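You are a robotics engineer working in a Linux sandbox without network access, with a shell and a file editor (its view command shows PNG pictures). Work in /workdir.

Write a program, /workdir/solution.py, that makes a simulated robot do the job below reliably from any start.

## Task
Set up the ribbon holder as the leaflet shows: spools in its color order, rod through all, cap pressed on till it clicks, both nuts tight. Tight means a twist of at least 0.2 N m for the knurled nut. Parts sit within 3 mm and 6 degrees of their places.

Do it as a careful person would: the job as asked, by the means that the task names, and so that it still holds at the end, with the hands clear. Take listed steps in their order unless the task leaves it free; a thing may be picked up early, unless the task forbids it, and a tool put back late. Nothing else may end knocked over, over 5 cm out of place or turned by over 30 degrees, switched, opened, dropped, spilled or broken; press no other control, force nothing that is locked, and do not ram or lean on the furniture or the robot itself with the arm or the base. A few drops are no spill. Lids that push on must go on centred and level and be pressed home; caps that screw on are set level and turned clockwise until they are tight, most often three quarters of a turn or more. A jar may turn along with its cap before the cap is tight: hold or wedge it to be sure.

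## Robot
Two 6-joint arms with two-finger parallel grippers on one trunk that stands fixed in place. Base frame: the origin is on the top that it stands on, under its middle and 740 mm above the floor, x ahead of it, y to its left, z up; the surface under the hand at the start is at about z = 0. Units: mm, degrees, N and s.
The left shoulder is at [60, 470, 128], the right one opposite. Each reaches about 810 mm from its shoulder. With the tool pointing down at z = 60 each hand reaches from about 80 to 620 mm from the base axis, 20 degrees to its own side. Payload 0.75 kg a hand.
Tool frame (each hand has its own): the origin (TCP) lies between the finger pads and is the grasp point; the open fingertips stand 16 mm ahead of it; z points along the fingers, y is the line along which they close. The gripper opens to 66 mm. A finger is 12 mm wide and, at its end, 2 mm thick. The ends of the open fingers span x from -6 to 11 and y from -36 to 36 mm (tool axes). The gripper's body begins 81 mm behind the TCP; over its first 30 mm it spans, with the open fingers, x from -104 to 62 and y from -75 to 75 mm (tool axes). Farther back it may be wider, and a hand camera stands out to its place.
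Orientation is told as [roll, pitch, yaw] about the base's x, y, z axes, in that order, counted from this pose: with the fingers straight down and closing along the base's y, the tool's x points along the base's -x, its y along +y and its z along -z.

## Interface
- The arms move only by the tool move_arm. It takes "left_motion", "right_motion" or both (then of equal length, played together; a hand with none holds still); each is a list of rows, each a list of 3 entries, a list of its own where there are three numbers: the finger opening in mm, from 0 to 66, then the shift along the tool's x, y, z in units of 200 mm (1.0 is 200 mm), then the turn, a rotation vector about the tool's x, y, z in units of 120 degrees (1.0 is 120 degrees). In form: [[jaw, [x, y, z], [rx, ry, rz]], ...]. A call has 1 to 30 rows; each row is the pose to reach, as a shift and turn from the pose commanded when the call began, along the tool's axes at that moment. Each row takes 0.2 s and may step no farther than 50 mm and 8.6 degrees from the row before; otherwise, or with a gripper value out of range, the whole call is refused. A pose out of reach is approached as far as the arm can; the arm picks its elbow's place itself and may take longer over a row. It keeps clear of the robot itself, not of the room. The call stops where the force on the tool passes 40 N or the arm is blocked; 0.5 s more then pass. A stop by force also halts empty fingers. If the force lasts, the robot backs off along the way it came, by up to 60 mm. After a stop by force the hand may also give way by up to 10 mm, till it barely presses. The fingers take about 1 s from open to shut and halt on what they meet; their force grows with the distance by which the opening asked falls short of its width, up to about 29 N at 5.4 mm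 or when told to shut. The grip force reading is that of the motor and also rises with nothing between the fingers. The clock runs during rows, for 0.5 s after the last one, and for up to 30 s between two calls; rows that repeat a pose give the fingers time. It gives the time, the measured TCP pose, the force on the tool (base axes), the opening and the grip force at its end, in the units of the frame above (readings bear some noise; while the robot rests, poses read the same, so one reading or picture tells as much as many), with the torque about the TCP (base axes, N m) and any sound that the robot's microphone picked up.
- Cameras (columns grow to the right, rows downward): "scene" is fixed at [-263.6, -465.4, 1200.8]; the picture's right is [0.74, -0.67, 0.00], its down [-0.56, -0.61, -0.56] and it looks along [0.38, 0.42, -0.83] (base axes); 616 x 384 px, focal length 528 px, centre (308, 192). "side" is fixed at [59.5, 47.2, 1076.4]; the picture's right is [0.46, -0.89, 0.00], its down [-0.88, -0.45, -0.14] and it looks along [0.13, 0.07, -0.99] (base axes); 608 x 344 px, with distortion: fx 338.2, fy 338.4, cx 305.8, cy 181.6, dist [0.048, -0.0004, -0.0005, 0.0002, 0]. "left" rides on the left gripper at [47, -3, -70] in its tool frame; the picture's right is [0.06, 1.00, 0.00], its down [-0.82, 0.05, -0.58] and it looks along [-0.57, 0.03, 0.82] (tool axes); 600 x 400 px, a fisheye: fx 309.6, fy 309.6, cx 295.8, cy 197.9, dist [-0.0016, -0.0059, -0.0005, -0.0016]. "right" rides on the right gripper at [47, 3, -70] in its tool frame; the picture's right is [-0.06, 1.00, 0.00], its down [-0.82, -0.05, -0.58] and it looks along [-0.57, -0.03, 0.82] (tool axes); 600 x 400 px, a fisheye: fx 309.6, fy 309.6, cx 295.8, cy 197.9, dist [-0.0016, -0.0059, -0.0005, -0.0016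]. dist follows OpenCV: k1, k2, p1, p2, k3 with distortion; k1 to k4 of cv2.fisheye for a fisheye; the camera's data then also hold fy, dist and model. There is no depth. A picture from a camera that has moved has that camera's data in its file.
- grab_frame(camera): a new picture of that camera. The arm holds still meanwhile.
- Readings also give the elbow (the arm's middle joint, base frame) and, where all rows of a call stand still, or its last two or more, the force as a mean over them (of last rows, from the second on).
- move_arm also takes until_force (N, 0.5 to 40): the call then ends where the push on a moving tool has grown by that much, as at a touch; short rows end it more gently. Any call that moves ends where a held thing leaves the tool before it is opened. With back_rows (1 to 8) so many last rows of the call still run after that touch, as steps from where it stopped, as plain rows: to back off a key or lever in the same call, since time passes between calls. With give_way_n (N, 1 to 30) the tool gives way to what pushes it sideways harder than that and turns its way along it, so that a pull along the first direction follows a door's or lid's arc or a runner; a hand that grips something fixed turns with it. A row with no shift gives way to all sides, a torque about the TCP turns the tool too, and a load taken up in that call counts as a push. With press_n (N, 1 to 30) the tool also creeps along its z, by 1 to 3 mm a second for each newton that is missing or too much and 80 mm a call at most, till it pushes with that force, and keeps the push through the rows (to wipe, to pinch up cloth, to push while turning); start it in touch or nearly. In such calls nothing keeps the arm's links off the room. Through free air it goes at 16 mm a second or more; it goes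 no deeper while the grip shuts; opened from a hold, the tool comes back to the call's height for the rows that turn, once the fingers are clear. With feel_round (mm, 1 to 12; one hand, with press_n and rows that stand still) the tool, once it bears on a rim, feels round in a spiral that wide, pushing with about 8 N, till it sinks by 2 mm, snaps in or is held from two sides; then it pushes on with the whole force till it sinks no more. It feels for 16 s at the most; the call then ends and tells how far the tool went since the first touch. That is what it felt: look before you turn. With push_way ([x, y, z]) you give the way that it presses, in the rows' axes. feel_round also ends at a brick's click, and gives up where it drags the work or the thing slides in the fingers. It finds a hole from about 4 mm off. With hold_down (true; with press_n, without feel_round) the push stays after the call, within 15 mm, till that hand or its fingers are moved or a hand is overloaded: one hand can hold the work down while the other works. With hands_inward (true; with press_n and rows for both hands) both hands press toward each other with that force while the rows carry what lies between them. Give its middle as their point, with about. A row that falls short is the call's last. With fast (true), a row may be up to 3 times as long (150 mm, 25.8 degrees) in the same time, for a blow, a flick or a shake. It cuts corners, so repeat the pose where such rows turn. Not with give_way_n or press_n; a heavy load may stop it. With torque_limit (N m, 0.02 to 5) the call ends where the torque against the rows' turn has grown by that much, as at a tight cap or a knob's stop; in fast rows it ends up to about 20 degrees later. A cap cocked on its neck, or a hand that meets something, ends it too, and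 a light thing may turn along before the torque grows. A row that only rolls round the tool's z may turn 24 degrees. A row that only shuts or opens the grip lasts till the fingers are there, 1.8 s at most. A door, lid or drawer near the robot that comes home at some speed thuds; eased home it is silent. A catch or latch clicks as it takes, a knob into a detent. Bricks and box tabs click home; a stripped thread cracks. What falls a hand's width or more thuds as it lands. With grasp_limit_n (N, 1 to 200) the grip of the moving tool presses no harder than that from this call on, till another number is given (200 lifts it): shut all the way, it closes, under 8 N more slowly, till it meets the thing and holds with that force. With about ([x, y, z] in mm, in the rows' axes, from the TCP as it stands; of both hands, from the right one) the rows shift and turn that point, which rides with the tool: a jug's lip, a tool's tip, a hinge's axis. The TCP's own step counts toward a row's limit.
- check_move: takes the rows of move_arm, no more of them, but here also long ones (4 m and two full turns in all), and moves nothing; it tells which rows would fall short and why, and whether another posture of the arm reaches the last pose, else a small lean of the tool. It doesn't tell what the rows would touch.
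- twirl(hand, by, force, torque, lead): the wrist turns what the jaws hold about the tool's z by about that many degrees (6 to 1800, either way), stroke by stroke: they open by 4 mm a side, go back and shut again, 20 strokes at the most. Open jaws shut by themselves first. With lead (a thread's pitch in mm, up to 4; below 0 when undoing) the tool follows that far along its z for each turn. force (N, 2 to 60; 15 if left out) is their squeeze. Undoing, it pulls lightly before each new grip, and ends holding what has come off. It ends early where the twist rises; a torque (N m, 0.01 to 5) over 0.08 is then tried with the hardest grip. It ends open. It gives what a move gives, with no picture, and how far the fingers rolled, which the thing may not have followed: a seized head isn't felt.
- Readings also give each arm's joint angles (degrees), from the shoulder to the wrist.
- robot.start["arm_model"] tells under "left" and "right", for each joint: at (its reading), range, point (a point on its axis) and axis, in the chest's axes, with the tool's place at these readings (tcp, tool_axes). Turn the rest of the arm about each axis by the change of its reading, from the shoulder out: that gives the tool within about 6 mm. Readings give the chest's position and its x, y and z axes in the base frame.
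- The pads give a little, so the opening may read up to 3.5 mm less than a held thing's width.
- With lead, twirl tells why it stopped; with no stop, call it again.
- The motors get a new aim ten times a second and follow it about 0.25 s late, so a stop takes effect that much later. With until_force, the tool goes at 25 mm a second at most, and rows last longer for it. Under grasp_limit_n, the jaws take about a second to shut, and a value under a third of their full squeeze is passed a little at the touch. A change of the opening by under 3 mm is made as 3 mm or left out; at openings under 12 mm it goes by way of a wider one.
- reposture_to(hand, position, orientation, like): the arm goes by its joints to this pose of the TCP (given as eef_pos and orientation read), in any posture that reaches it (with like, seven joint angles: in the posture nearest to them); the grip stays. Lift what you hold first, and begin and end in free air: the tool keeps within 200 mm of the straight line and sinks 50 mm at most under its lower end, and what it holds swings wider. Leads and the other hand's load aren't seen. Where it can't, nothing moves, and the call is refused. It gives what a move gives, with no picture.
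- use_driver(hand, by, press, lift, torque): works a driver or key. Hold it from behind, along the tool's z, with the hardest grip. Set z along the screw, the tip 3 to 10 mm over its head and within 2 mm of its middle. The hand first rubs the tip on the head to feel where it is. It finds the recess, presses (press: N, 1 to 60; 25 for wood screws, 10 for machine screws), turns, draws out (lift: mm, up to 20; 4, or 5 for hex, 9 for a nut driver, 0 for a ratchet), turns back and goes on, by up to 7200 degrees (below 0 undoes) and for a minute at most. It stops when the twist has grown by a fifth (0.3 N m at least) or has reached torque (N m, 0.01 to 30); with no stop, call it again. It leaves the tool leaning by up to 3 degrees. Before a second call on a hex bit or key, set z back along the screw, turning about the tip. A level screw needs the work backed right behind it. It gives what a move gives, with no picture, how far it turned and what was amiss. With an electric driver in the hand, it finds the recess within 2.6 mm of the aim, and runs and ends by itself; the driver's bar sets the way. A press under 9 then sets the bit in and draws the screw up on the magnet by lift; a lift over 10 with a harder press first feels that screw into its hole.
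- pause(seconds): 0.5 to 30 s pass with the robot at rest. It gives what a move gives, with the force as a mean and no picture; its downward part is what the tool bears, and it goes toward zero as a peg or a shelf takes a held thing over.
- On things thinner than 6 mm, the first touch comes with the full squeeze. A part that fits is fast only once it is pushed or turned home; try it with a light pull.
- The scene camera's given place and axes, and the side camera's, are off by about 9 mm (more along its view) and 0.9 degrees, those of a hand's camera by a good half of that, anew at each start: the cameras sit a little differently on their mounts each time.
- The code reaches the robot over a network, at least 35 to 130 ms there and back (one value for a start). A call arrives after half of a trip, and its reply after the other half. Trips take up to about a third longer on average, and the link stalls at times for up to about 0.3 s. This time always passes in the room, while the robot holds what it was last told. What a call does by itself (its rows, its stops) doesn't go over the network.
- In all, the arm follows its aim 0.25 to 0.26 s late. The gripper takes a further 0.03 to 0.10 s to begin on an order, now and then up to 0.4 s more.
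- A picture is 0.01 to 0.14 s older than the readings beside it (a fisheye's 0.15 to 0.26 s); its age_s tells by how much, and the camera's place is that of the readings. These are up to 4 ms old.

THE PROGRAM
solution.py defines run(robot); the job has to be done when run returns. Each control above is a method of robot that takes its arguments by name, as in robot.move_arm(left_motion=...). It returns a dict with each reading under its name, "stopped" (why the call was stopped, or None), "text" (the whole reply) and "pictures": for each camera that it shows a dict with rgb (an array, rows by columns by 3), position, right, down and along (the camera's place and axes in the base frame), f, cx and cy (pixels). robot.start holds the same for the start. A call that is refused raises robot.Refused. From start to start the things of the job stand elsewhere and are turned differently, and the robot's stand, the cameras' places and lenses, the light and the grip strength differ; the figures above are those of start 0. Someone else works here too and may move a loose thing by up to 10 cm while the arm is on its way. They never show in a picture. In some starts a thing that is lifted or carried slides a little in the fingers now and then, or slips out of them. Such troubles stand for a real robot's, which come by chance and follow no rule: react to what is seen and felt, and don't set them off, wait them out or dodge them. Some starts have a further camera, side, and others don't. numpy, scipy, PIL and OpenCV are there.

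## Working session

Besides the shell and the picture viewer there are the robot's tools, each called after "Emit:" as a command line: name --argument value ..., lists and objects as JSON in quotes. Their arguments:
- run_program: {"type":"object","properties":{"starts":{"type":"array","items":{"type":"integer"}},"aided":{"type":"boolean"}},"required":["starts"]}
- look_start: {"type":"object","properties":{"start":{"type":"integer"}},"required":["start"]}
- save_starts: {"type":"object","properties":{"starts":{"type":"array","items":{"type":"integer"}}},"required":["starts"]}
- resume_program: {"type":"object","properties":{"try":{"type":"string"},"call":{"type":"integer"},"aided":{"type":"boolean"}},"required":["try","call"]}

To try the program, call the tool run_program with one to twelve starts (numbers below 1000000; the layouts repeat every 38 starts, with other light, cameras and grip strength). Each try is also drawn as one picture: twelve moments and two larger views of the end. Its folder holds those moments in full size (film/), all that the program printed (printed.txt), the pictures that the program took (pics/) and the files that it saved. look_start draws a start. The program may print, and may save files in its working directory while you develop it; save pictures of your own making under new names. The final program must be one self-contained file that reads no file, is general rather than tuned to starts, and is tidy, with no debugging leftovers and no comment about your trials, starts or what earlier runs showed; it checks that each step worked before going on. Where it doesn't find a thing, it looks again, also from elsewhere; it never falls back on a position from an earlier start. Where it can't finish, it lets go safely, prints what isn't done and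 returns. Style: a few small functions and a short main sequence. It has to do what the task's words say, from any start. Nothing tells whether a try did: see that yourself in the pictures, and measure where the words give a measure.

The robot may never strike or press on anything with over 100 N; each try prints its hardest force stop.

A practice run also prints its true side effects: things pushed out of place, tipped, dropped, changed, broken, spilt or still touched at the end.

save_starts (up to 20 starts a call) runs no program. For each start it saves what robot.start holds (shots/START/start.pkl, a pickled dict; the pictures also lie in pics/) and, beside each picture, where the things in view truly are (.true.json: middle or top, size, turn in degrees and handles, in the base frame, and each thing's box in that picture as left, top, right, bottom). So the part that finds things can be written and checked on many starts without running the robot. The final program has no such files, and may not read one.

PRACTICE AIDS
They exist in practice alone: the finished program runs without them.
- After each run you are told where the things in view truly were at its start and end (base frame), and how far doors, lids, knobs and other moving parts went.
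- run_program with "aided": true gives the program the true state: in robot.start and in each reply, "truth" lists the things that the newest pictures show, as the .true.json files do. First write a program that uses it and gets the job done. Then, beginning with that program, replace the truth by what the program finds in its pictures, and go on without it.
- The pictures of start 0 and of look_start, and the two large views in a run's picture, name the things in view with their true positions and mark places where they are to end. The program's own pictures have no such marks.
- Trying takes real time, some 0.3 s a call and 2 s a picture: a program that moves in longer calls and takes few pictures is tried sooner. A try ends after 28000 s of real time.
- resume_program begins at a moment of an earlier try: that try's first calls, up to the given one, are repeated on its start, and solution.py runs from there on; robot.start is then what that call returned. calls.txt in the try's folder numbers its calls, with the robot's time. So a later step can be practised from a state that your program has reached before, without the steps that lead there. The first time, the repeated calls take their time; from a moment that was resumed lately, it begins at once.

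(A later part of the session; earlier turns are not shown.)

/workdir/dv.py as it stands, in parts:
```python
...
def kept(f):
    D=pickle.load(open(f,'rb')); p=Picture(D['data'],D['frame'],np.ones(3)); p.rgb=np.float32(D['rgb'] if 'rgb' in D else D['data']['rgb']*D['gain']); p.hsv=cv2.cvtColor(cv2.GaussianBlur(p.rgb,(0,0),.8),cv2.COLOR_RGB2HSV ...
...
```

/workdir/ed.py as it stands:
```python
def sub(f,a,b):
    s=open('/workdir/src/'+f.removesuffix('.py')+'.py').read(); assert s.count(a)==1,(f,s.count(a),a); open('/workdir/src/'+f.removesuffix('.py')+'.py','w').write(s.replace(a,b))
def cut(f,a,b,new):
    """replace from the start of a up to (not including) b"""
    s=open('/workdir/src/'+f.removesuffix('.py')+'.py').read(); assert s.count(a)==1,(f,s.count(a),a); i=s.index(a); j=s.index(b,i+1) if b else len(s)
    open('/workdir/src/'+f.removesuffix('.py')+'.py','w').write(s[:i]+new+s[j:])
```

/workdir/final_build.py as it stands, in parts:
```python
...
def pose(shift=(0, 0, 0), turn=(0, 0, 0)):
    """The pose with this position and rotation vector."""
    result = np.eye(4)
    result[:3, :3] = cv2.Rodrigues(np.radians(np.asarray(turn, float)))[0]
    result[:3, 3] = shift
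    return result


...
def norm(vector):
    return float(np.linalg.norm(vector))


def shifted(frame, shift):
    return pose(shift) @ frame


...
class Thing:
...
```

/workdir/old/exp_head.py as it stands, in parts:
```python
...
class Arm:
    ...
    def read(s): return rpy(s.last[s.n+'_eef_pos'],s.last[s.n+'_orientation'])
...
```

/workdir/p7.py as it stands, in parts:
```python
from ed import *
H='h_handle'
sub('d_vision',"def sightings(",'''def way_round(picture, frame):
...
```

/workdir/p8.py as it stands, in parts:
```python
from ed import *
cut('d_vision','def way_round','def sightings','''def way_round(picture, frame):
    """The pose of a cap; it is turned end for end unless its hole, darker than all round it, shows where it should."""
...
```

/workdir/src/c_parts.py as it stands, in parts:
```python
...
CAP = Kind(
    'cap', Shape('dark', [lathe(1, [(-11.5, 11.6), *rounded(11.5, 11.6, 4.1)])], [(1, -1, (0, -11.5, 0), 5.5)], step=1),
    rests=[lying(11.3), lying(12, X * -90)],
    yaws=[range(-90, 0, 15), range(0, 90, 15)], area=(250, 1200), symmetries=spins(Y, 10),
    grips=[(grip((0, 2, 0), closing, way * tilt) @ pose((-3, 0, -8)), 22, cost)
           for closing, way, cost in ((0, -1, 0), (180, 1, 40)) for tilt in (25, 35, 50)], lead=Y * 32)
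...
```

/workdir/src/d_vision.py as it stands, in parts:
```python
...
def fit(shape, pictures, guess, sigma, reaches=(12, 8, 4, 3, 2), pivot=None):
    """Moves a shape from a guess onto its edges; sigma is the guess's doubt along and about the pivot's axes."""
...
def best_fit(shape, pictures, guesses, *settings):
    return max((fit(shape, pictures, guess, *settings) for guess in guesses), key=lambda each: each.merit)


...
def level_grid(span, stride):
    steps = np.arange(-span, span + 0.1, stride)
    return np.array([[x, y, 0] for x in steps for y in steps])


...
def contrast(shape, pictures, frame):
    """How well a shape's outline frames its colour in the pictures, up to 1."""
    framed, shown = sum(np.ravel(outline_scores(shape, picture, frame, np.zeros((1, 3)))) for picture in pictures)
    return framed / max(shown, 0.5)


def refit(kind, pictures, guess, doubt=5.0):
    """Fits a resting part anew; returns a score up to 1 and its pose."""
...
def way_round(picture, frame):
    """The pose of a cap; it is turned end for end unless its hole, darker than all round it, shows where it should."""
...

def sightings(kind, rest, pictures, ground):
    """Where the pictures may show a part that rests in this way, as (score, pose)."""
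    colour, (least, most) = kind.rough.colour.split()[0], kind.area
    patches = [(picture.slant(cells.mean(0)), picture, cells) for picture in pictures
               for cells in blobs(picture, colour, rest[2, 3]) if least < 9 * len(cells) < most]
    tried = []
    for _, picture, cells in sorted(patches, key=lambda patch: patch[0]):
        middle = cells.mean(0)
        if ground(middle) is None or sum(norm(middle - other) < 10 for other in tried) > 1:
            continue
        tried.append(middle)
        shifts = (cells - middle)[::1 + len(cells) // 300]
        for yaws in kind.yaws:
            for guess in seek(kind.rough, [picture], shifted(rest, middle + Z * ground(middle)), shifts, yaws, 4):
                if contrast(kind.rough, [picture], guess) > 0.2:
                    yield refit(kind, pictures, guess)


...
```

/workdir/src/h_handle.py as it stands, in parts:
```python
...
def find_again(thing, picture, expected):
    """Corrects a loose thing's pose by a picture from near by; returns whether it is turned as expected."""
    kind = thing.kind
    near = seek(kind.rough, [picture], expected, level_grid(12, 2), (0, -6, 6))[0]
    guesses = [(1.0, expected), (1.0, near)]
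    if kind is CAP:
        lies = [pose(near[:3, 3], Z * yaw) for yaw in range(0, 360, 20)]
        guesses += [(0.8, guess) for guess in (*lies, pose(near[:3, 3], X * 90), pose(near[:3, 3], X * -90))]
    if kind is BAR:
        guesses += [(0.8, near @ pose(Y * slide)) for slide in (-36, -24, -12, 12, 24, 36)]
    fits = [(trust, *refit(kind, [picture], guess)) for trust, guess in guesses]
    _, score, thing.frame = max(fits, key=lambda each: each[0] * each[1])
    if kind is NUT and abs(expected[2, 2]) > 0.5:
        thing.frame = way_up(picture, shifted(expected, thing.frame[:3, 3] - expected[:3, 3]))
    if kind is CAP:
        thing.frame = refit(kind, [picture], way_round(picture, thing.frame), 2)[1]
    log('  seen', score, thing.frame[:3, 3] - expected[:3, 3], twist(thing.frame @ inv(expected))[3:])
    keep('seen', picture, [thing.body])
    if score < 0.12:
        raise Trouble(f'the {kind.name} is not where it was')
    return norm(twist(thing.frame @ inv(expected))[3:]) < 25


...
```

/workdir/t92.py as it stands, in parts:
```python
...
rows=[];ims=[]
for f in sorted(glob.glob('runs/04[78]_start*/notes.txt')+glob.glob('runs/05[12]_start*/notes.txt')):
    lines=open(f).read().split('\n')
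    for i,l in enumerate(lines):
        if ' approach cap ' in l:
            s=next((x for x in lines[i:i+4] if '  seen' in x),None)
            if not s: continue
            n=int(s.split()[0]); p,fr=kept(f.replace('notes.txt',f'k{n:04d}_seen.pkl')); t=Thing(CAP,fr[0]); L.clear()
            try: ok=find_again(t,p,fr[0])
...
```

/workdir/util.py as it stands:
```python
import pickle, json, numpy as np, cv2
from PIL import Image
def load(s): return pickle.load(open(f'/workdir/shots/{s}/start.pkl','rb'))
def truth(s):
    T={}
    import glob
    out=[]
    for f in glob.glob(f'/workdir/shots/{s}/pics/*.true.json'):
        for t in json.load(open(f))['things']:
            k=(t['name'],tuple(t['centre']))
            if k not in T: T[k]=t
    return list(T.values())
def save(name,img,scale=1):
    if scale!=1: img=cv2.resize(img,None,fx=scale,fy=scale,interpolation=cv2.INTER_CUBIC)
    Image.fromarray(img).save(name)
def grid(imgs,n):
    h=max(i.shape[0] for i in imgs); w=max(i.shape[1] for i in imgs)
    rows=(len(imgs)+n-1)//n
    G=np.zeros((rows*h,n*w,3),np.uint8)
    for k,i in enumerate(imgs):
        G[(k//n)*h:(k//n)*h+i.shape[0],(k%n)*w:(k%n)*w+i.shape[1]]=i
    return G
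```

```bash
cd /workdir && cat > t94.py <<'EOF'
from dv import *
import dv,time
L=[]
def log(*a,**k): L.append(a)
dv.log=log
cases=[]
for f in sorted(glob.glob('runs/04[4-9]_start*/notes.txt')+glob.glob('runs/05[012]_start*/notes.txt')):
    lines=open(f).read().split('\n')
    for i,l in enumerate(lines):
        if ' approach cap ' in l:
            s=next((x for x in lines[i:i+4] if '  seen' in x),None)
            if not s: continue
            n=int(s.split()[0]); g=f.replace('notes.txt',f'k{n:04d}_seen.pkl')
            if glob.glob(g): cases.append(g)
print(len(cases))
rows=[]
for g in cases:
    p,fr=kept(g); t=Thing(CAP,fr[0]); L.clear()
    try: ok=find_again(t,p,fr[0])
    except Trouble: ok=None
    sc=[a for a in L if a[0]=='  seen'][0][1]
    s0=fit(CAP.shape,[p],t.frame,(2,2,1,.3,.3,4),(2,),pose(t.frame[:3,3]))
    t0=time.time()
    b=best_fit(CAP.shape,[p],[shifted(t.frame,s) for s in level_grid(6,3)],(2,2,1,.3,.3,8),(6,4,3,2),pose(t.frame[:3,3]))
    print(g[5:26],round(sc,2),round(s0.share,2),'->',round(b.share,2),round(contrast(CAP.shape,[p],b.frame),2),(b.frame[:3,3]-t.frame[:3,3]).round(1),round(time.time()-t0,2)) if norm(b.frame[:3,3]-t.frame[:3,3])>1 or sc<.4 else 0
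    rows.append((sc,s0.share,b.share))
print(np.percentile(rows,[0,10,50,90],axis=0))
EOF
python t94.py
```

```text
83
044_start44/k0532_see 0.19 0.49 -> 0.52 0.43 [-0.   0.  -0.2] 0.16
044_start57/k0567_see 0.32 0.47 -> 0.72 0.7 [-1.  -4.3 -0.3] 0.17
047_start64/k0592_see 0.26 0.51 -> 0.54 0.5 [-0.1  0.4  0.5] 0.19
051_start71/k0515_see 0.16 0.29 -> 0.52 0.44 [-3.4 -4.5  0.2] 0.18
051_start75/k0558_see 0.22 0.49 -> 0.5 0.49 [-0.5 -1.6 -1.2] 0.2
052_start12/k0997_see 0.26 0.43 -> 0.68 0.59 [-1.5 -2.1  0. ] 0.19
052_start17/k0692_see 0.05 0.25 -> 0.25 0.19 [-0.1 -1.  -0.6] 0.19
052_start17/k0847_see 0.6 0.38 -> 0.78 0.71 [-2.4 -1.4 -0.5] 0.22
052_start27/k1122_see 0.36 0.62 -> 0.62 0.59 [-0.  -0.3 -0.3] 0.18
052_start33/k0737_see 0.36 0.67 -> 0.68 0.53 [0.  0.1 0.1] 0.17
052_start33/k0820_see 0.22 0.48 -> 0.49 0.46 [0.1 0.1 0.1] 0.17
052_start8/k1153_seen 0.26 0.51 -> 0.51 0.51 [-0.  0.  0.] 0.2
052_start8/k1236_seen 0.22 0.5 -> 0.52 0.39 [ 0.1 -0.3 -0.3] 0.19
052_start8/k1712_seen 0.0 0.0 -> 0.0 0.0 [-6. -6.  0.] 0.16
[[0.   0.   0.  ]
 [0.26 0.5  0.56]
 [0.62 0.83 0.84]
 [0.74 0.9  0.9 ]]
```

```bash
cd /workdir && cat > p9.py <<'EOF'
from ed import *
sub('d_vision','def sightings','''def fit_cap(picture, frame):
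    """A cap's pose from near by, found by its sharp edges since its shadow may be as dark as it is."""
    for _ in range(2):
        guesses = [shifted(frame, shift) for shift in level_grid(6, 3)]
        found = best_fit(CAP.shape, [picture], guesses, (2, 2, 1, 0.3, 0.3, 8), (6, 4, 3, 2), pose(frame[:3, 3]))
        frame = way_round(picture, found.frame)
    return frame


def sightings''')
sub('h_handle',"refit(kind, [picture], way_round(picture, thing.frame), 2)[1]","fit_cap(picture, thing.frame)")
EOF
python p9.py; time python t92.py
```

```text
051_start71 515 True 10 [0.71 0.99 0.16 0.  ]
052_start1/ 712 False 90 [0.7  1.27 0.78 1.  ]
052_start1/ 947 False 90 [0.7 1.  0.9 1. ]
052_start1/ 1184 False 90 [0.71 1.23 0.77 1.  ]
052_start1/ 1422 False 90 [0.71 1.   0.91 1.  ]
052_start12 997 False 180 [ 0.7   0.06  0.26 -0.  ]
052_start12 1234 False 179 [ 0.69  0.07  0.57 -0.  ]
052_start12 1473 False 179 [ 0.7   0.07  0.61 -0.  ]
052_start12 1710 False 179 [ 0.69  0.07  0.58 -0.  ]
052_start12 1951 False 179 [ 0.68  0.08  0.55 -0.  ]
052_start12 2193 False 179 [ 0.69  0.09  0.58 -0.  ]
052_start17 692 None 89 [ 0.2   1.16  0.05 -0.  ]
052_start17 847 False 180 [ 0.67  0.1   0.6  -0.  ]
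052_start17 1083 False 180 [ 0.67  0.1   0.73 -0.  ]
052_start17 1318 False 179 [ 0.68  0.11  0.7  -0.  ]
052_start17 1554 False 179 [ 0.68  0.1   0.7  -0.  ]
052_start17 1791 False 179 [ 0.66  0.11  0.7  -0.  ]
052_start22 747 False 179 [0.69 0.08 0.4  0.  ]
052_start22 1053 False 180 [ 0.67  0.11  0.54 -0.  ]
052_start22 1423 False 180 [ 0.68  0.11  0.49 -0.  ]
052_start8/ 1153 True 0 [-0.71  0.09  0.26 -0.  ]
052_start8/ 1236 False 180 [ 0.71  0.11  0.22 -0.  ]
052_start8/ 1473 False 179 [ 0.71  0.09  0.57 -0.  ]
72 49 [0.   0.68 0.91 0.  ] [0.36 0.74 1.01 0.78]
real	0m47.914s
user	0m47.950s
sys	0m0.130s
```

View /workdir/v/a.png

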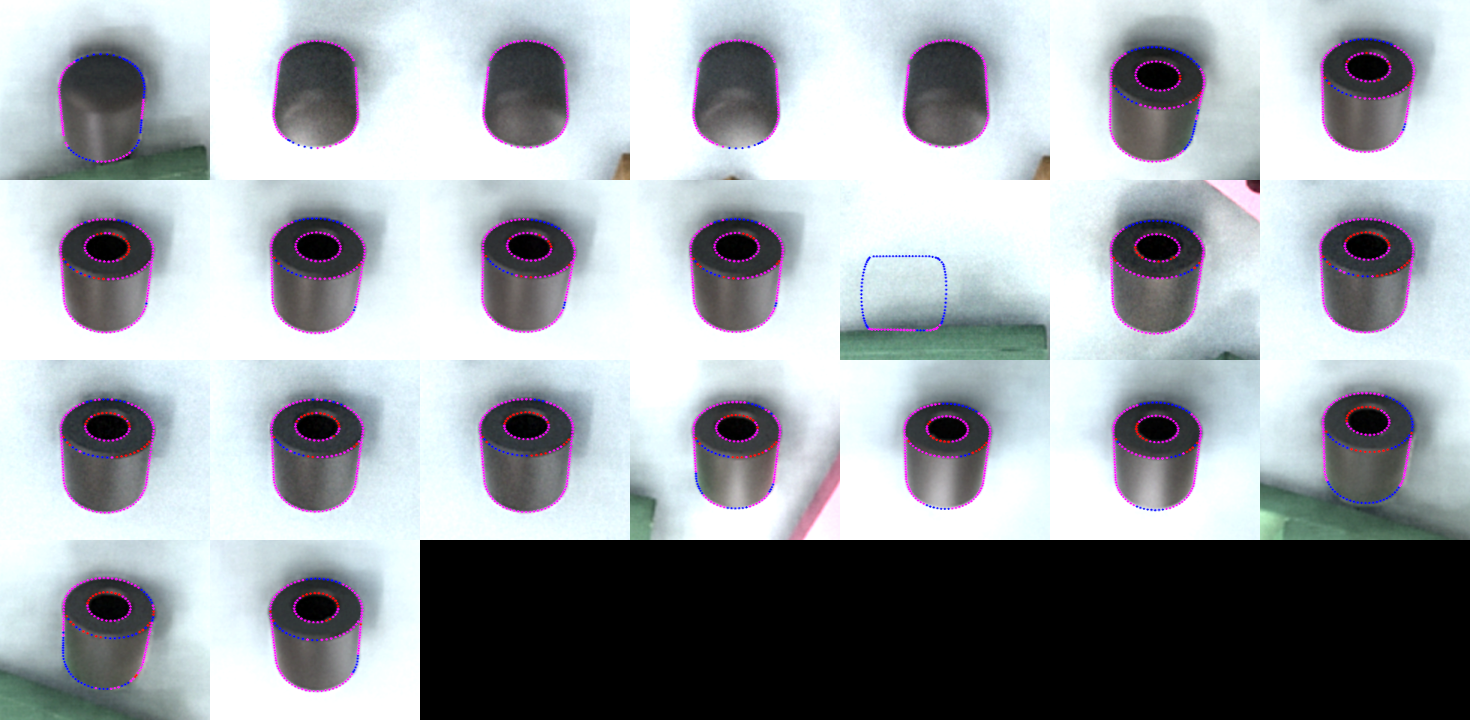

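```bash
cd /workdir && cat src/e_arm.py src/f_calib.py
```

```text
# ---------------------------------------------------------------- an arm

JOINTS = [0, 1, 3, 4, 5, 6]
OPEN = 66.0
STIFFNESS = np.array([2.6, 6.0, 6.5, 1.3, 2.5, 1.0])  # N m for each degree that a joint trails its command
HOLDER_NEAR = np.array([345.0, 110.0, 0.0])
UPPER_ARM, ELBOW_LIMIT = 306.0, 446.0  # the elbow keeps this side of a y at which it would near the wall


class Trouble(Exception):
    """A step did not work."""


def rotation_of(columns, position):
    frame = pose(position)
    frame[:3, :3] = Rotation.from_matrix(np.transpose(columns)).as_matrix()
    return frame


def lag(angles, way):
    """How far a command must lie beyond joint angles: for the arm's weight, and for friction the way they go."""
    sin, cos = (f(np.radians([angles[1] + 11, angles[1] + angles[2], angles[3], angles[4]])) for f in (np.sin, np.cos))
    reach = 1.04 * sin[0] + 0.75 * sin[1] + 0.23 * (sin[1] * cos[3] + cos[1] * sin[3] * cos[2])
    sag = np.array([0, -reach, -0.37 * sin[1], 0.53 * sin[1] * sin[2] * sin[3], 0, 0])
    return sag + way * np.array([0.14, 0.38 + 0.52 * abs(reach), 0.32, 0.14, 0.2, 0.17])


class Arm:
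    """One arm, with its joint errors, its friction and its camera's place."""

    def __init__(self, robot, side):
        self.robot, self.side, self.other = robot, side, None
        model = robot.start['arm_model'][side]
        self.chest = rotation_of(robot.start['chest axes'], robot.start['chest position'])
        self.axes, self.points = unit(np.array(model['axis'])[JOINTS]), np.array(model['point'])[JOINTS]
        self.rest, self.limits = np.array(model['at'])[JOINTS], np.array(model['range'])[JOINTS].T
        self.home = rotation_of(model['tool_axes'], model['tcp'])
        self.base = pose(-HOLDER_NEAR)
        self.offsets = np.zeros(6)
        self.trims, self.lost = np.zeros((2, 6)), True
        self.jaw, self.thing, self.held, self.width, self.snapped = OPEN, None, None, 0.0, False
        self.note(robot.start)
        self.command = self.angles.copy()
        data = robot.start['pictures'][side]
        camera = rotation_of([data['right'], data['down'], data['along']], data['position'])
        self.mount = inv(self.forward(self.angles)) @ self.base @ camera
        self.gains = table_gains(data['rgb'])

    def chain(self, angles):
        """The tool's pose at these joint angles, and how it moves per degree of each joint."""
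        frame, axes, points = self.base @ self.chest, [], []
        for axis, point, change in zip(self.axes, self.points, angles - self.rest):
            turn = pose(turn=axis * change)
            turn[:3, 3] = point - turn[:3, :3] @ point
            frame = frame @ turn
            axes.append(frame[:3, :3] @ axis)
            points.append(apply(frame, point))
        frame = frame @ self.home
        return frame, np.c_[np.radians(np.cross(axes, frame[:3, 3] - np.array(points))), axes].T

    def forward(self, angles):
        return self.chain(angles)[0]

    def solve(self, goal, angles):
        """Joint angles for a pose, found from the given ones; None if it is out of reach."""
        for _ in range(40):
            frame, slopes = self.chain(angles)
            miss = np.r_[goal[:3, 3] - frame[:3, 3], twist(goal @ inv(frame))[3:]]
            if norm(miss) < 0.002:
                return angles
            step = np.linalg.solve(slopes.T @ slopes + 1e-4 * np.eye(6), slopes.T @ miss)
            angles = angles + step / max(1.0, np.abs(step[:5]).max() / 15)
            angles[2] = max(angles[2], 4.0)
        return None

    def posture(self, goal, margin=8):
        """Joint angles for a true pose, well inside their ranges; None if there are none."""
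        offset = apply(inv(self.base @ self.chest), goal[:3, 3]) - self.points[1]
        swing = self.rest[0] + self.axes[0, 2] * wrap(heading(offset) - heading(self.points[4] - self.points[1]))
        angles = self.solve(goal, np.array([swing, 15, 80, 0, 80, 0]))
        if angles is None:
            return None
        angles[5] = wrap(angles[5])
        slack = np.minimum(angles - self.offsets - self.limits[0], self.limits[1] - angles + self.offsets)
        return angles if slack.min() > margin and slack[2] > 2 * margin and angles[4] > 15 else None

    def clears_wall(self, angles):
        """Whether the elbow, which leans back when the hand is near the shoulder, keeps off the wall on the left."""
        if angles is None or angles[1] < -34:
            return False
        swing, lean = np.radians([angles[0], -11 - angles[1]])
        return self.shoulder[1] + UPPER_ARM * np.sin(lean) * np.sin(swing) < ELBOW_LIMIT

    def note(self, reply):
        self.reply = reply
        turn = Rotation.from_euler('xyz', reply[f'{self.side}_orientation'], degrees=True).as_rotvec(degrees=True)
        read = np.array(reply[f'{self.side}_joint angles'])[JOINTS]
        frame, slopes = self.chain(read)
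        told = self.base @ pose(reply[f'{self.side}_eef_pos'], turn) @ DOWN
        miss = np.r_[told[:3, 3] - frame[:3, 3], twist(told @ inv(frame))[3:]]
        weights = np.repeat([1 / 0.13, 1 / 0.04], 3) ** 2
        self.angles = read + np.linalg.solve(slopes.T * weights @ slopes + np.eye(6) / 0.035 ** 2,
                                             slopes.T * weights @ miss)
        self.opening = reply[f'{self.side}_opening']
        self.force, self.torque = (np.array(reply[f'{self.side}_{name}']) for name in ('force', 'ft_torque'))

    @property
    def shoulder(self):
        return apply(self.base @ self.chest, self.points[1])

    @property
    def sense(self):
        """1 if the last joint counts clockwise as seen from behind the tool, else -1."""
        return np.sign(self.axes[5] @ self.home[:3, 2])

    @property
    def tool(self):
        """Where the tool truly is."""
        return self.forward(self.angles + self.offsets)

    def rows(self, commands):
        start = inv(self.forward(self.command))
        steps = [twist(start @ self.forward(command)) for command in commands]
        for before, step in zip(steps, steps[1:]):
            step[3:] -= 360 * unit(step[3:]) * (norm(step[3:] - before[3:]) > 180)
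        rows = [[self.jaw, (step[:3] / 200).tolist(), (step[3:] / 120).tolist()] for step in steps]
        return {f'{self.side}_motion': rows}

    def play(self, commands, **options):
        """Sends a list of joint commands as rows of move_arm, and minds that the hand keeps what it holds."""
        for first in range(0, len(commands), 30):
            batch = commands[first:first + 30]
            try:
                self.note(self.robot.move_arm(**self.rows(batch), **options))
            except self.robot.Refused as refusal:
                raise Trouble(f'the {self.side} arm refuses a move: {refusal}') from refusal
            self.command = batch[-1]
            for sound in re.findall(r'\b(snap|click|pop)\b', self.reply['text']):
                self.snapped = self.other.snapped = sound != 'pop'
            if self.reply['stopped']:
                log('STOPPED', self.side, self.reply['stopped'])
                for arm in (self, self.other):
                    arm.lose_track(self.reply)
                break
        if self.thing and ('left the tool' in (self.reply['stopped'] or '') or self.opening < 0.4 * self.width):
            log('DROP', self.thing.kind.name, self.opening, self.width, twist(self.tool))
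            thing, self.thing = self.thing, None
            raise Trouble(f'the {thing.kind.name} slipped out of the fingers')

    def lose_track(self, reply):
        """Guesses the command after the robot has changed it by itself."""
        self.note(reply)
        self.command, self.lost = self.ahead(self.angles), True

    def ahead(self, angles, way=0):
        """The command that brings the joints to these readings if they come that way."""
        return angles + lag(angles, way) + (self.trims[0] * (1 + way) + self.trims[1] * (1 - way)) / 2

    def path(self, start, goal, speed):
        """True joint angles, row by row, along a straight line; big turns go the way the wrist allows."""
        frame = self.forward(start)
        change = twist(inv(frame) @ goal)
        swings = norm(change[3:]) > 25 or norm(change[:3]) > 200
        end = self.posture(goal, 3) if swings else self.solve(goal, start)
        if end is None:
            raise Trouble(f'the {self.side} arm does not reach {goal[:3, 3].round()}')
        turn = np.abs(end - start)[3:].max() if swings else 0
        count = int(np.ceil(max(norm(change[:3]) / speed, norm(change[3:]) / 6, turn / 6, 1)))
        route = []
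        for part in np.arange(1, count + 1) / count:
            between = start + part * (end - start)
            waypoint = self.forward(between) if swings else frame @ pose(turn=part * change[3:])
            waypoint[:3, 3] = frame[:3, 3] + part * (goal[:3, 3] - frame[:3, 3])
            exact = self.solve(waypoint, between)
            route.append(between if exact is None else exact)
        return route

    def route(self, goals, speed=30):
        """Joint readings, row by row, from here through true poses."""
        route = [self.angles + self.offsets]
        for goal in goals:
            route += self.path(route[-1], goal, speed)
        return np.array(route) - self.offsets

    def accepts(self, route):
        """Whether the robot would follow a route without coming too near itself."""
        rows = self.rows(route[np.linspace(0, len(route) - 1, 31).round().astype(int)[1:]])
        with suppress(self.robot.Refused):
            return 'every row is in reach' in self.robot.check_move(**rows)['text']
        return False

    def drive(self, route, learn=True, **options):
        """Follows joint readings with commands that lead them; in free air it learns by how much they must."""
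        anchor, ways, run = route[0], [np.zeros(6)], np.zeros(6)
        for angles in route[1:]:
            moves = np.abs(angles - anchor) > 0.08
            way = np.where(moves, np.sign(angles - anchor), ways[-1])
            run = run * (way == ways[-1]) + np.abs(angles - anchor) * moves
            anchor = np.where(moves, angles, anchor)
            ways.append(way)
        commands = [self.ahead(angles, way) for angles, way in zip(route, [ways[1], *ways[1:]])]
        self.play(self.bridged(commands + commands[-1:]), **options)
        if learn and not self.lost:
            miss = np.clip(route[-1] - self.angles, -0.6, 0.6) * (run > 0.5)
            self.trims = np.clip(self.trims + 0.2 * miss * [ways[-1] > 0, ways[-1] < 0], -0.7, 0.7)

    def move(self, *goals, speed=30, **options):
        """Takes the tool through true poses; speed is mm a row."""
        self.drive(self.route(goals, speed), **options)

    def press(self, force, rows=4):
        """Pushes from where the tool is with about this force, in N along the holder's axes."""
        load = np.degrees(self.chain(self.angles)[1][:3].T @ force) / 1000
        goal = self.ahead(self.angles) + load / STIFFNESS
        self.play(self.bridged([*np.linspace(self.command, goal, rows + 1)[1:], goal]))

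    def spin(self, roll):
        """Turns the last joint alone, to an angle that counts clockwise."""
        angle = self.sense * roll
        angles = np.linspace(self.command[5], angle, int(abs(angle - self.command[5]) / 20) + 3)[1:]
        self.play([np.r_[self.command[:5], each] for each in angles])

    def run_up(self, goal, back, tolerance=1.0, tries=3):
        """Comes to a pose in free air from some way back, again while it misses that line or the place on it."""
        for _ in range(tries):
            self.move(shifted(goal, back), goal, speed=4)
            miss = self.tool[:3, 3] - goal[:3, 3]
            if norm(np.cross(miss, unit(back))) < tolerance and norm(miss) < 3:
                break
        log('  run up', _ + 1, self.tool[:3, 3] - goal[:3, 3])

    def bridged(self, commands):
        """The commands, with more put in wherever a step is too long for one row."""
        result = [self.command]
        for command in commands:
            step = twist(inv(self.forward(result[-1])) @ self.forward(command))
            count = int(max(norm(step[:3]) / 45, norm(step[3:]) / 8)) + 1
            result += list(np.linspace(result[-1], command, count + 1)[1:])
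        return result[1:]

    def restart(self, goal=None):
        """Goes to a pose in free air by an absolute order, so that the commanded pose is known again."""
        angles = self.ahead(self.angles if goal is None else self.posture(goal, 3) - self.offsets)
        frame = inv(self.base) @ self.forward(angles)
        turn = Rotation.from_matrix((frame @ DOWN)[:3, :3]).as_euler('xyz', degrees=True)
        with suppress(self.robot.Refused):
            self.note(self.robot.reposture_to(hand=self.side, position=frame[:3, 3].tolist(), orientation=turn.tolist(),
                                              like=np.insert(angles, 2, 0).tolist()))
            self.command, self.lost = angles, False

    def set_jaw(self, opening, relax=True):
        """Moves the fingers; unless told otherwise, the arm stops pushing."""
        self.jaw = float(np.clip(opening, 0, OPEN))
        self.play(self.bridged([self.ahead(self.angles) if relax else self.command] * 2))

    def settle(self, seconds=0.6):
        self.note(self.robot.pause(seconds=seconds))

    def look(self):
        self.settle()
        data = self.robot.grab_frame(camera=self.side)['pictures'][self.side]
        return self.picture(data)

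    def picture(self, data):
        """A picture of this hand's camera, with the fingers masked."""
        picture = Picture(data, self.tool @ self.mount, self.gains)
        picture.clear *= 1 - picture.covered(make_fingers(max(round(self.opening), 1)), self.tool)
        return picture


# ---------------------------------------------------------------- calibration on the holder

ORIGIN = np.eye(4)
# the tool's yaw, its lean sideways and towards the shoulder, and its distance from the holder
CALIBRATION_VIEWS = ((0, 0, 0, 190), (50, -15, 0, 130), (100, 10, 10, 150), (30, 20, 20, 110),
                     (-40, 0, 25, 170), (-90, -15, 0, 120), (-45, 15, 0, 100), (10, -10, 5, 100))
# doubts about the base's pose, the joint readings and the camera's mount
CALIBRATION_DOUBT = np.r_[100, 100, 5, 0.7, 0.7, 20, [0.6] * 3, [3] * 3, [5] * 3, [0.5] * 3]


def hand_pose(position, yaw=0.0, lean=(0, 0, 0)):
    """The tool pointing down, turned by yaw, then leaned by a rotation vector."""
    return pose(position, lean) @ pose(turn=Z * yaw) @ DOWN


def backed(frame, distance):
    return frame @ pose(-Z * distance)


class Calibration:
    """Finds where an arm stands in the holder's frame, its joints' errors and its camera's mount."""

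    def __init__(self, arm):
        self.arm, self.base, self.mount = arm, arm.base, arm.mount
        self.state, self.sightings = np.zeros(18), {}

    def adopt(self, state):
        self.arm.base = pose(state[:3], state[3:6]) @ self.base
        self.arm.offsets = state[6:12].copy()
        self.arm.mount = pose(state[12:15], state[15:]) @ self.mount

    def misses(self, state):
        self.adopt(state)
        arm, result = self.arm, [state / CALIBRATION_DOUBT]
        for angles, seen, scale in self.sightings.values():
            tool = ORIGIN if angles is None else arm.forward(angles + arm.offsets)
            result.append(scale @ twist(inv(tool @ arm.mount @ seen)))
        return np.concatenate(result)

    def add(self, angles, picture, found, floor):
        """Takes in a sighting of the holder, or of the fingers if there are no joint angles."""
        doubt = 9 * inv(found.information + 1e-3 * np.eye(6)) + np.diag(np.repeat(floor, 3) ** 2)
        self.sightings[picture] = angles, inv(picture.frame) @ found.frame, np.linalg.cholesky(inv(doubt)).T
        for _ in range(3):
            miss = self.misses(self.state)
            slopes = np.array([self.misses(self.state + step) - miss for step in 0.01 * np.eye(18)]) * 100
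            weight = np.r_[np.ones(18), 1 / np.hypot(1, miss[18:] / 3)]
            self.state -= np.linalg.solve(slopes * weight @ slopes.T, slopes * weight @ miss)
        self.adopt(self.state)

    def see_holder(self, angles, picture):
        picture.frame = self.arm.forward(angles + self.arm.offsets) @ self.arm.mount
        found = fit(HOLDER, [picture], ORIGIN, (6, 6, 6, 2, 2, 2), (20, 12, 8, 4, 3, 2))
        for span, turn in ((24, 8), (90, 24)):
            if found.share < 0.75:
                guess = seek(HOLDER, [picture], ORIGIN, level_grid(span, span / 12), np.arange(-turn, turn + 1, 4))[0]
                other = fit(HOLDER, [picture], guess, (15, 15, 15, 4, 4, 4), (20, 12, 12, 8, 4, 4, 3, 2))
                found = max(found, other, key=lambda each: each.count)
        if found.share > 0.6 and found.count > 100:
            self.add(angles, picture, found, (0.2, 0.08))

    def see_fingers(self, picture):
        picture = Picture(picture.data, self.arm.mount, self.arm.gains)
        found = fit(make_fingers(self.arm.opening), [picture], ORIGIN, (5, 5, 5, 1, 1, 2), (30, 20, 12, 8, 4, 3, 2))
        if found.share > 0.5:
            self.add(None, picture, found, (0.3, 0.4))

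    def run(self):
        arm, views = self.arm, []
        target = np.array([-20, np.sign(arm.shoulder[1]) * 25, 30])
        for yaw, sideways, least, distance in CALIBRATION_VIEWS:
            out = unit((target - arm.shoulder) * [1, 1, 0])
            yaw = heading(out) + yaw * np.sign(arm.shoulder[1])
            tools = [backed(hand_pose(target, yaw, np.cross(out, Z) * lean + out * sideways), distance)
                     for lean in range(least, 46, 5)]
            tools = [tool for tool in tools if arm.posture(tool, 12) is not None and tool[2, 3] > 105]
            if tools:
                arm.move(tools[0])
                picture = arm.look()
                views.append((arm.angles, picture))
                self.see_holder(*views[-1])
        for angles, picture in views[:3]:
            self.see_fingers(picture)
            self.see_holder(angles, picture)
        if sum(picture in self.sightings for _, picture in views) < 4:
            raise Trouble(f'the {arm.side} camera does not find the holder')
        log(len(self.sightings), self.state, 'rms', np.sqrt((self.misses(self.state)[18:] ** 2).mean()))
```

```bash
cd /workdir && cat src/g_cell.py src/i_steps.py
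```

```text
# ---------------------------------------------------------------- what is where

# where the hands wait and look from, in the robot's frame: x, y, yaw and the lean back towards the robot
PARK = {'left': (295, 400, 0, 0), 'right': (285, -300, 0, 0)}
LOOKOUTS = {'left': ((200, 345, 110, 0), (130, 190, 0, 15), (225, 220, 0, 0), (345, 150, 0, 0), (455, 310, 0, -8),
                     (475, 480, 0, 0), (345, 440, 0, 0), (235, 410, 0, 0)),
            'right': ((130, -140, 0, 10), (215, -130, 0, 0), (345, -90, 0, 0), (420, -190, 0, -8), (345, -300, 0, 0),
                      (225, -270, 0, 10))}
LOOK_HEIGHT = 240.0
SURVEY_SHIFTS = ((0, 0), (20, -35), (-25, -50))
WORK_AREA = np.array([[-380, -620], [340, 480]])  # in the holder's frame
ROBOT_FEET = ((0, 0, 65), (60, 470, 90), (60, -470, 90))  # x, y and radius
# heights to which a hand rises where it is, and over its goal
TRAVEL_HEIGHTS = ((0, 0), (90, 90), (120, 120), (160, 160), (210, 210), (0, 120), (120, 0), (0, 160), (160, 0),
                  (90, 210), (210, 90))


class Thing:
    def __init__(self, kind, frame, support=None):
        self.kind, self.frame, self.support = kind, frame, support and (support, frame.copy())

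    @property
    def body(self):
        return self.kind.shape, self.frame

    def apart(self, other):
        return norm(self.frame[:2, 3] - other.frame[:2, 3]) > 15 and gap(self.body, other.body) > -1.5


def raised(arm, frame, height):
    """A tool pose lifted to a height, and brought nearer to the shoulder if the arm needs that."""
    inward, rise = unit((arm.shoulder - frame[:3, 3]) * [1, 1, 0]), max(0.0, height - frame[2, 3])
    options = (shifted(frame, (Z + slope * inward) * rise) for slope in (0, 0.3, 0.6, 1))
    return next((option for option in options if arm.posture(option, 5) is not None), frame)


def room_needed(tools, room):
    """The room that a hand needs along a row of poses, if it has so much at the first; least while it goes plumb."""
    rows_aside = np.cumsum([norm(np.delete(twist(tool @ inv(tools[0])), 2)) > 2 for tool in tools])
    return np.minimum(room - 1 + rows_aside, np.where(rows_aside, 12, 6))


def hand_at(tool, opening):
    return [(finger_bulk(opening), tool), (HAND, tool)]


class Cell:
    """The arms and all that is known of the table, in the holder's frame."""

    def __init__(self, robot):
        self.arms = self.left, self.right = Arm(robot, 'left'), Arm(robot, 'right')
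        self.left.other, self.right.other = self.right, self.left
        self.fixed, self.loose, self.seated, self.views = [(HOLDER, ORIGIN)], [], [], []
        self.leaflet, self.drawn = None, False

    def obstacles(self, without=None):
        return self.fixed + [thing.body for thing in self.loose + self.seated if thing is not without]

    def ground(self, point):
        """The height of what a part would lie on there; None outside the work area."""
        place = apply(inv(self.left.base), point)[:2]
        free = all(norm(place - (x, y)) > radius for x, y, radius in ROBOT_FEET)
        if free and ((point[:2] > WORK_AREA[0]) & (point[:2] < WORK_AREA[1])).all():
            return FLOOR if HOLDER.distances(np.array([[point[0], point[1], FLOOR / 2]]))[0] < 0 else TABLE
        return None

    def room(self, bodies, without=None):
        """The least distances of bodies from the table and from all other things."""
        return (min(apply(frame, shape.corners)[:, 2].min() - TABLE for shape, frame in bodies),
                min(gap(body, other) for body in bodies for other in self.obstacles(without)))

    def station(self, arm, x, y, yaw, lean):
        return hand_pose(apply(arm.base, (x, y, LOOK_HEIGHT)), yaw, Y * lean)

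    def park(self, arm):
        return self.station(arm, *PARK[arm.side])

    def is_clear(self, arm, goals):
        """Whether the arm reaches through poses and keeps clear of all things, except where it starts and ends."""
        try:
            route = arm.route(goals, 15) + arm.offsets
        except Trouble:
            return False
        if not all(arm.clears_wall(angles) for angles in route[3:]):
            return False
        bodies = hand_at(ORIGIN, arm.jaw if arm.thing is None else round(arm.opening))
        bodies += [(arm.thing.kind.shape, arm.held)] if arm.thing else []
        tools = [arm.forward(angles) for angles in route]
        rooms = np.min([self.room([(shape, tool @ frame) for shape, frame in bodies], arm.thing) for tool in tools], 1)
        return (rooms >= np.minimum(room_needed(tools, rooms[0]), room_needed(tools[::-1], rooms[-1])[::-1])).all()

    def ways(self, arm, goal):
        """Lists of poses that lead up, across and down to a goal, clear of all things."""
        for between, heights in (([], TRAVEL_HEIGHTS), ([self.park(arm)], ((160, 160), (0, 0)))):
            for here, there in heights:
                goals = [raised(arm, arm.tool, here), *between, raised(arm, goal, there), goal]
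                if self.is_clear(arm, goals):
                    yield goals

    def way(self, arm, goal, *beyond):
        """The first of these ways that also keeps clear of the robot; None if none does."""
        return next((goals for goals in self.ways(arm, goal) if arm.accepts(arm.route([*goals, *beyond], 15))), None)

    def make_room(self, arm):
        """Parks the other arm, unless it holds something."""
        other = arm.other
        if other.thing is None and norm(other.tool[:3, 3] - self.park(other)[:3, 3]) > 30:
            self.follow(other, self.park(other))

    def travel(self, arm, goal):
        self.make_room(arm)
        self.follow(arm, goal)

    def follow(self, arm, goal):
        if arm.lost and arm.tool[2, 3] > 40:
            arm.restart()
        goals = self.way(arm, goal)
        if goals is None:
            raise Trouble(f'there is no way for the {arm.side} arm to {goal[:3, 3].round()}')
        arm.move(*goals)
        miss = twist(inv(goal) @ arm.tool)
        if arm.reply['stopped'] or norm(miss[:3]) > 25 or norm(miss[3:]) > 3:
            log('MISS', goal[:3, 3], miss)
            arm.lost = True
            raise Trouble(f'the {arm.side} arm was held up on its way')

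    def watch(self, arm, target, yaws, lean, distance):
        """Takes a hand to where its camera sees a point at a slant, clear of the other hand as that goes down."""
        others = [(HAND, shifted(arm.other.tool, -Z * drop)) for drop in (0, 30, 60)]
        for more, yaw in product((0, 30, 60), yaws):
            tool = backed(hand_pose(target, yaw, pose(turn=Z * yaw)[:3, 1] * -lean), distance + more)
            room = min(gap(body, other, 30) for body in hand_at(tool, OPEN) for other in others)
            if room > 20 and arm.posture(tool) is not None and self.way(arm, tool):
                return self.travel(arm, tool)
        raise Trouble(f'the {arm.side} camera cannot be brought to {np.round(target)}')

    def look(self, arm):
        picture = arm.look()
        self.mask(picture)
        return picture

    def mask(self, picture):
        picture.hiding = [(HOLDER, ORIGIN)] + [thing.body for thing in self.seated]
        if self.leaflet is not None:
            picture.clear *= 1 - picture.covered(LEAFLET, self.leaflet)

    def survey(self, shift=(0, 0)):
        """Pictures of the whole work area from above."""
        self.views = []
        for arm in self.arms:
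            for x, y, yaw, lean in LOOKOUTS[arm.side]:
                with suppress(Trouble):
                    self.travel(arm, self.station(arm, x + shift[0], y + shift[1], yaw, lean))
                    self.views.append(self.look(arm))

    def find(self, kind, pictures, count=1):
        """Adds up to so many parts of a kind from the pictures to the loose things; returns how many."""
        found = []
        for rank, (rest, support) in enumerate(kind.rests):
            found += [(score * (0.85 if rank else 1), Thing(kind, frame, support))
                      for score, frame in sightings(kind, rest, pictures, self.ground) if score > 0.12]
            best = []
            for score, thing in sorted(found, key=lambda each: -each[0]):
                others = self.loose + self.seated + [other for _, other in best]
                if len(best) < count and all(thing.apart(other) for other in others):
                    best.append((score, thing))
            if sum(score > 0.3 for score, _ in best) == count:
                break
        log('find', kind.name, [(round(float(score), 2), twist(thing.frame)[[0, 1, 2, 5]].round().astype(int).tolist()) for score, thing in best])
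        self.loose += [thing for _, thing in best]
        self.fixed += [thing.support for _, thing in best if thing.support]
        return len(best)

    def take_stock(self):
        """Finds in the last survey all parts that are not yet in their seats."""
        keep_all('survey', self.views)
        stale = [thing.support for thing in self.loose]
        self.fixed, self.loose = [body for body in self.fixed if not any(body is each for each in stale)], []
        for kind, count in PARTS.items():
            count -= sum(thing.kind is kind for thing in self.seated)
            for picture in self.views:
                picture.masks.clear()
            if count:
                self.find(kind, self.views, count)
        self.views = []

    def find_leaflet(self):
        guess = self.left.base @ pose((495, 80, TABLE))
        shifts = np.array([[x, y, 0] for x in range(-60, 61, 5) for y in range(-260, 261, 10)])
        pictures = [picture for picture in self.views if picture.frame[0, 3] > guess[0, 3] - 230]
        found = fit(LEAFLET, pictures, seek(LEAFLET, pictures, guess, shifts, range(-12, 13, 3))[0],
                    (10, 15, 1, 0.3, 1, 3), (12, 8, 4, 3))
        log('leaflet', twist(found.frame), found.share, found.count)
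        return found.frame if found.share > 0.35 and found.count > 100 else None


def read_order(leaflet, pictures):
    """The spools' colours from left to right in the leaflet's view from above; None if they can't be read."""
    slope = unit(np.array([152.0, 0, 265]))
    votes = np.zeros((5, len(SPOOLS)))
    for place in range(5):
        patch = [slope * up - Y * (96 + 19 * place + aside) for up in range(52, 69, 2) for aside in (-3, 0, 3)]
        for picture in pictures:
            pixels = picture.project(apply(leaflet, patch))
            if picture.shows(pixels).all() and norm(picture.frame[:3, 3] - apply(leaflet, patch[0])) < 420:
                votes[place] += [sample(picture.mask(colour), pixels).mean() for colour in SPOOLS]
    order = [list(SPOOLS)[best] for best in votes.argmax(1)]
    log('order', order, votes.max(1), votes.sum(1))
    sure = votes.max(1) > np.maximum(0.5, 0.65 * votes.sum(1))
    return order if len(set(order)) == 5 and sure.all() else None


def spot_holder(arm, picture):
    """Sets the arm's base roughly from a picture of the holder; returns whether it showed."""
    patches = [cells for cells in blobs(picture, 'holder', 25) if 9 * len(cells) > 5000]
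    if patches:
        guess = pose(max(patches, key=len).mean(0))
        frame = seek(HOLDER, [picture], guess, level_grid(110, 5), range(-12, 13, 4))[0]
        found = fit(HOLDER, [picture], frame, (15, 15, 15, 4, 4, 4), (20, 12, 12, 8, 4, 4, 3, 2))
        log(arm.side, 'spot', found.share, found.count, twist(found.frame))
        if found.share > 0.5 and found.count > 60:
            arm.base = inv(pose(found.frame[:3, 3] * [1, 1, 0])) @ arm.base
            return True
    return False


def get_ready(cell):
    """Calibrates both arms, finds the parts and reads the leaflet; returns the colour order."""
    left, right = cell.arms
    right.restart(cell.park(right))
    for x, y in ((300, 230), (300, 110), (220, 250), (400, 200), (220, 80)):
        left.restart(cell.station(left, x, y, 0, 0))
        if spot_holder(left, left.look()):
            break
    else:
        raise Trouble('the holder is nowhere to be seen')
    Calibration(left).run()
    left.move(cell.park(left))
    right.base = left.base
    Calibration(right).run()
    for shift in SURVEY_SHIFTS:
        cell.survey(shift)
        leaflet = cell.find_leaflet()
        order = leaflet is not None and read_order(leaflet, cell.views)
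        if order:
            break
    else:
        raise Trouble('the leaflet could not be read')
    cell.leaflet = leaflet
    cell.fixed.append((LEAFLET, leaflet))
    for picture in cell.views:
        cell.mask(picture)
    cell.take_stock()
    return order


# ---------------------------------------------------------------- the steps

ROD_SEAT = pose((0, -WALL_OUT - 11.4, ROD_HEIGHT))
CAP_SEAT = pose((0, WALL_OUT + 12, ROD_HEIGHT))
BAR_SEAT = pose((STUD_X, 0, COLLAR_TOP + 5.4))
STROKE = 160  # degrees that the wrist rolls either way
TIGHT, FREE_TWIST = 0.38, 0.1  # N m: the twist to reach, and the most that the wrist's own friction adds to it
# sideways shifts to try, in this order, where something does not go in
SEARCH = np.array([(0, 0), (0, 0), (0, 1), (0, -1), (1, 0), (-1, 0), (0, 2), (0, -2),
                   (1, 1), (-1, -1), (1, -1), (-1, 1)])


def lower(arm, place, heights):
    """Lowers the held thing through heights over its place; returns whether nothing held it up."""
    for height in heights:
        arm.move(shifted(place, Z * height) @ inv(arm.held), speed=3, learn=False)
        log('  going', height, miss_of(arm, place), arm.force)
        if miss_of(arm, place)[2] > height + 3.3:
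            return False
    return True


def centre(arm, place):
    """Sets the held thing down again and again until it is at its place along the rod."""
    aim = place
    for _ in range(4):
        if abs(miss_of(arm, place)[1]) > 1:
            aim = shifted(aim, -Y * 0.5 * miss_of(arm, place)[1])
            lower(arm, aim, (5, -1))
    log('  down', miss_of(arm, place), arm.force)


def set_in(cell, arm, seat):
    """Lowers a divider, a spool or the bar into its seat."""
    kind = arm.thing.kind
    depth = int(kind.lead[2]) - 14
    for attempt, (x, y) in enumerate(SEARCH):
        watched = attempt > 0 and kind is not BAR
        if watched and attempt == 1:
            facing = 90 if arm is cell.left else -90
            cell.watch(arm.other, arm.tool[:3, 3], [facing * part for part in (0.8, 1, 0.6, 0.4)], 45, 160)
        aim = shifted(sight(cell, arm, watched) @ seat, (x, y, 0))
        arm.run_up(shifted(aim, Z * (depth + 4)) @ inv(arm.held), Z * 10, 1.0, 3)
        if lower(arm, aim, [*range(depth - 6, 0, -8), -1]):
            place = sight(cell, arm, watched) @ seat
            centre(arm, place)
            if miss_of(arm, place)[2] < 2.5:
                return
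        arm.move(shifted(aim, kind.lead) @ inv(arm.held), speed=4, learn=False)
    raise Trouble(f'the {kind.name} does not go in')


def rod_tool(arm, place, tip):
    """The tool's pose that holds the rod in line with its place, with its tip at this y."""
    return place @ pose(Y * (tip - ROD_LENGTH - ROD_SEAT[1, 3])) @ inv(arm.held)


def feed(arm, place, tips):
    """Pushes the rod's tip on to one y after another; returns whether nothing held it up."""
    for tip in tips:
        tool = rod_tool(arm, place, tip)
        arm.move(tool, speed=4, learn=False)
        log('  feed', tip, miss_of(arm, tool @ arm.held), arm.force)
        if tool[1, 3] - arm.tool[1, 3] > 3.3:
            return False
    return True


def thread_rod(cell, arm, seat):
    """Pushes the rod through both walls and all between."""
    cell.watch(arm.other, (0, -WALL_OUT - 25, ROD_HEIGHT), (0, -15, 15, -30), 37, 80)
    arm.run_up(rod_tool(arm, sight(cell, arm, True) @ seat, -WALL_OUT - 8), -10 * Y)
    for x, z in SEARCH * 1.5:
        holder = sight(cell, arm, True)
        place = shifted(holder @ seat, (x, 0, z))
        arm.run_up(rod_tool(arm, place, -WALL_OUT - 4), -10 * Y, 1.2)
        if feed(arm, place, (-WALL_OUT + 6, -WALL_OUT + 14)):
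            break
        feed(arm, place, [-WALL_OUT - 8])
    else:
        raise Trouble('the rod does not go into the holder')
    cell.follow(arm.other, cell.park(arm.other))
    pivot = holder @ pose((0, -WALL_IN, ROD_HEIGHT - 0.5))
    for edge in (-59, -21, 17, 55, WALL_IN):
        for x, z in SEARCH * 4 / (edge + WALL_IN):
            place = pivot @ pose(turn=np.degrees([z, 0, -x])) @ pose((0, WALL_IN, -ROD_HEIGHT)) @ seat
            feed(arm, place, [edge - 8])
            if feed(arm, place, (edge + 6, edge + 13)):
                break
        else:
            feed(arm, holder @ seat, [-WALL_OUT - 20])
            raise Trouble('the rod does not go through')
    feed(arm, holder @ seat, [ROD_SEAT[1, 3] + ROD_LENGTH + 1.5])


def back_rod(cell, arm):
    """Takes hold of the head of the rod in the holder."""
    rod = next(thing for thing in cell.seated if thing.kind is ROD)
    plan = workable(cell, rod, plans(cell, rod, ROD_SEAT, ROD_SEAT, [arm]))
    holder = sight_holder(cell, arm, approach(cell, rod, plan))
    shut_on(rod, plan, shifted(holder @ plan.start, -Y * 2))


def press_cap(cell, arm, seat):
    """Presses the cap on until it clicks, while the other hand backs the rod."""
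    arm.snapped = False
    for x, z in SEARCH[:8] * 1.2:
        back_rod(cell, arm.other)
        place = shifted(sight(cell, arm) @ seat, (x, 0, z))
        tool = place @ inv(arm.held)
        arm.run_up(shifted(tool, Y * 21), Y * 10)
        arm.move(shifted(tool, Y * 10), speed=3, learn=False)
        log('  cap on', miss_of(arm, place), arm.force)
        if miss_of(arm, place)[1] < 13.5:
            arm.move(shifted(tool, Y * 2), speed=3, learn=False)
            for force in range(8, 37, 4):
                arm.other.press(Y * min(force + 8, 30))
                arm.press(-Y * force)
                log('  cap', force, miss_of(arm, place), arm.force, 'other', arm.other.tool[:3, 3], arm.other.force)
                if arm.snapped or arm.reply['stopped']:
                    break
            arm.press(-Y * 4)
        if arm.snapped:
            arm.set_jaw(jaw_for(arm.opening), relax=False)
        else:
            arm.move(shifted(tool, CAP.lead), speed=3, learn=False)
        arm.other.press(Y * 4)
        arm.other.set_jaw(jaw_for(arm.other.opening), relax=False)
        let_go(arm.other)
        if arm.snapped:
            return
    raise Trouble('the cap does not click on')


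def stand_nut(cell, arm, seat):
    """Stands the held nut on the tip of its stud."""
    for x, y in SEARCH[:6] * 0.8:
        aim = shifted(sight(cell, arm) @ seat, (x, y, NUT_TRAVEL))
        arm.run_up(shifted(aim, Z * 7) @ inv(arm.held), Z * 10, 0.6, 4)
        lower(arm, aim, [-1.5])
        if miss_of(arm, aim)[2] < 1.6:
            return
        arm.move(shifted(aim, Z * 17) @ inv(arm.held), speed=4, learn=False)
    raise Trouble('the nut does not go on its stud')


def over_nut(arm, place, height):
    """The tool's pose in line with a stud, turned as it is now."""
    return hand_pose(place[:3, 3] + Z * (height + 12), heading(-arm.tool[:3, 0]))


def regrip_nut(cell, arm, place, height):
    """Winds the wrist back and grips the nut anew; returns how far it still is above its seat."""
    arm.set_jaw(38)
    arm.spin(-STROKE)
    arm.run_up(over_nut(arm, place, height), Z * 14, 1.0, 4)
    picture = cell.look(arm)
    found = fit(NUT.shape, [picture], shifted(place, Z * height), (1, 1, 3, 1, 1, 1), (12, 8, 4, 3, 2))
    log('  nut', found.share, found.count, found.frame[:3, 3] - place[:3, 3])
    if found.share < 0.35 or found.frame[2, 3] - place[2, 3] > NUT_TRAVEL + 2:
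        keep('nut', picture, [(NUT.shape, found.frame)])
        raise Trouble('the nut is not on its stud')
    arm.set_jaw(0)
    arm.press(-Z * 5, 2)
    return found.frame[2, 3] - place[2, 3]


def tighten(arm):
    """Turns the nut step by step until it is tight, the fingers slide or the wrist is spent; returns the twist."""
    most, hard_steps, roll = 0.0, 0, -STROKE
    while most < TIGHT and hard_steps < 9 and roll < STROKE - 5 and not arm.reply['stopped']:
        hard_steps += most > 2 * FREE_TWIST
        roll += 4 if hard_steps else 9
        arm.spin(roll)
        most = max(most, arm.torque[2])
        log('    turn', roll, arm.tool[:3, 3], arm.force, arm.torque * 10, arm.opening, only=most > 0.15)
    return most


def screw_nut(cell, arm, place, height):
    """Runs the nut that stands so high over its place down the stud and tightens it."""
    arm.move(over_nut(arm, place, STANDOFF))
    twists = []
    for _ in range(16):
        height = regrip_nut(cell, arm, place, height)
        if height > 1.6:
            arm.spin(STROKE)
            height -= 0.9
        else:
            twists.append(tighten(arm))
            log('  twists', twists)
            if twists[-1] >= TIGHT or sum(twist > 0.2 + FREE_TWIST for twist in twists) > 1:
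                arm.set_jaw(38)
                arm.spin(0)
                return let_go(arm)
            height = max(0.0, height - 0.8)
    raise Trouble('the nut does not get tight')
```

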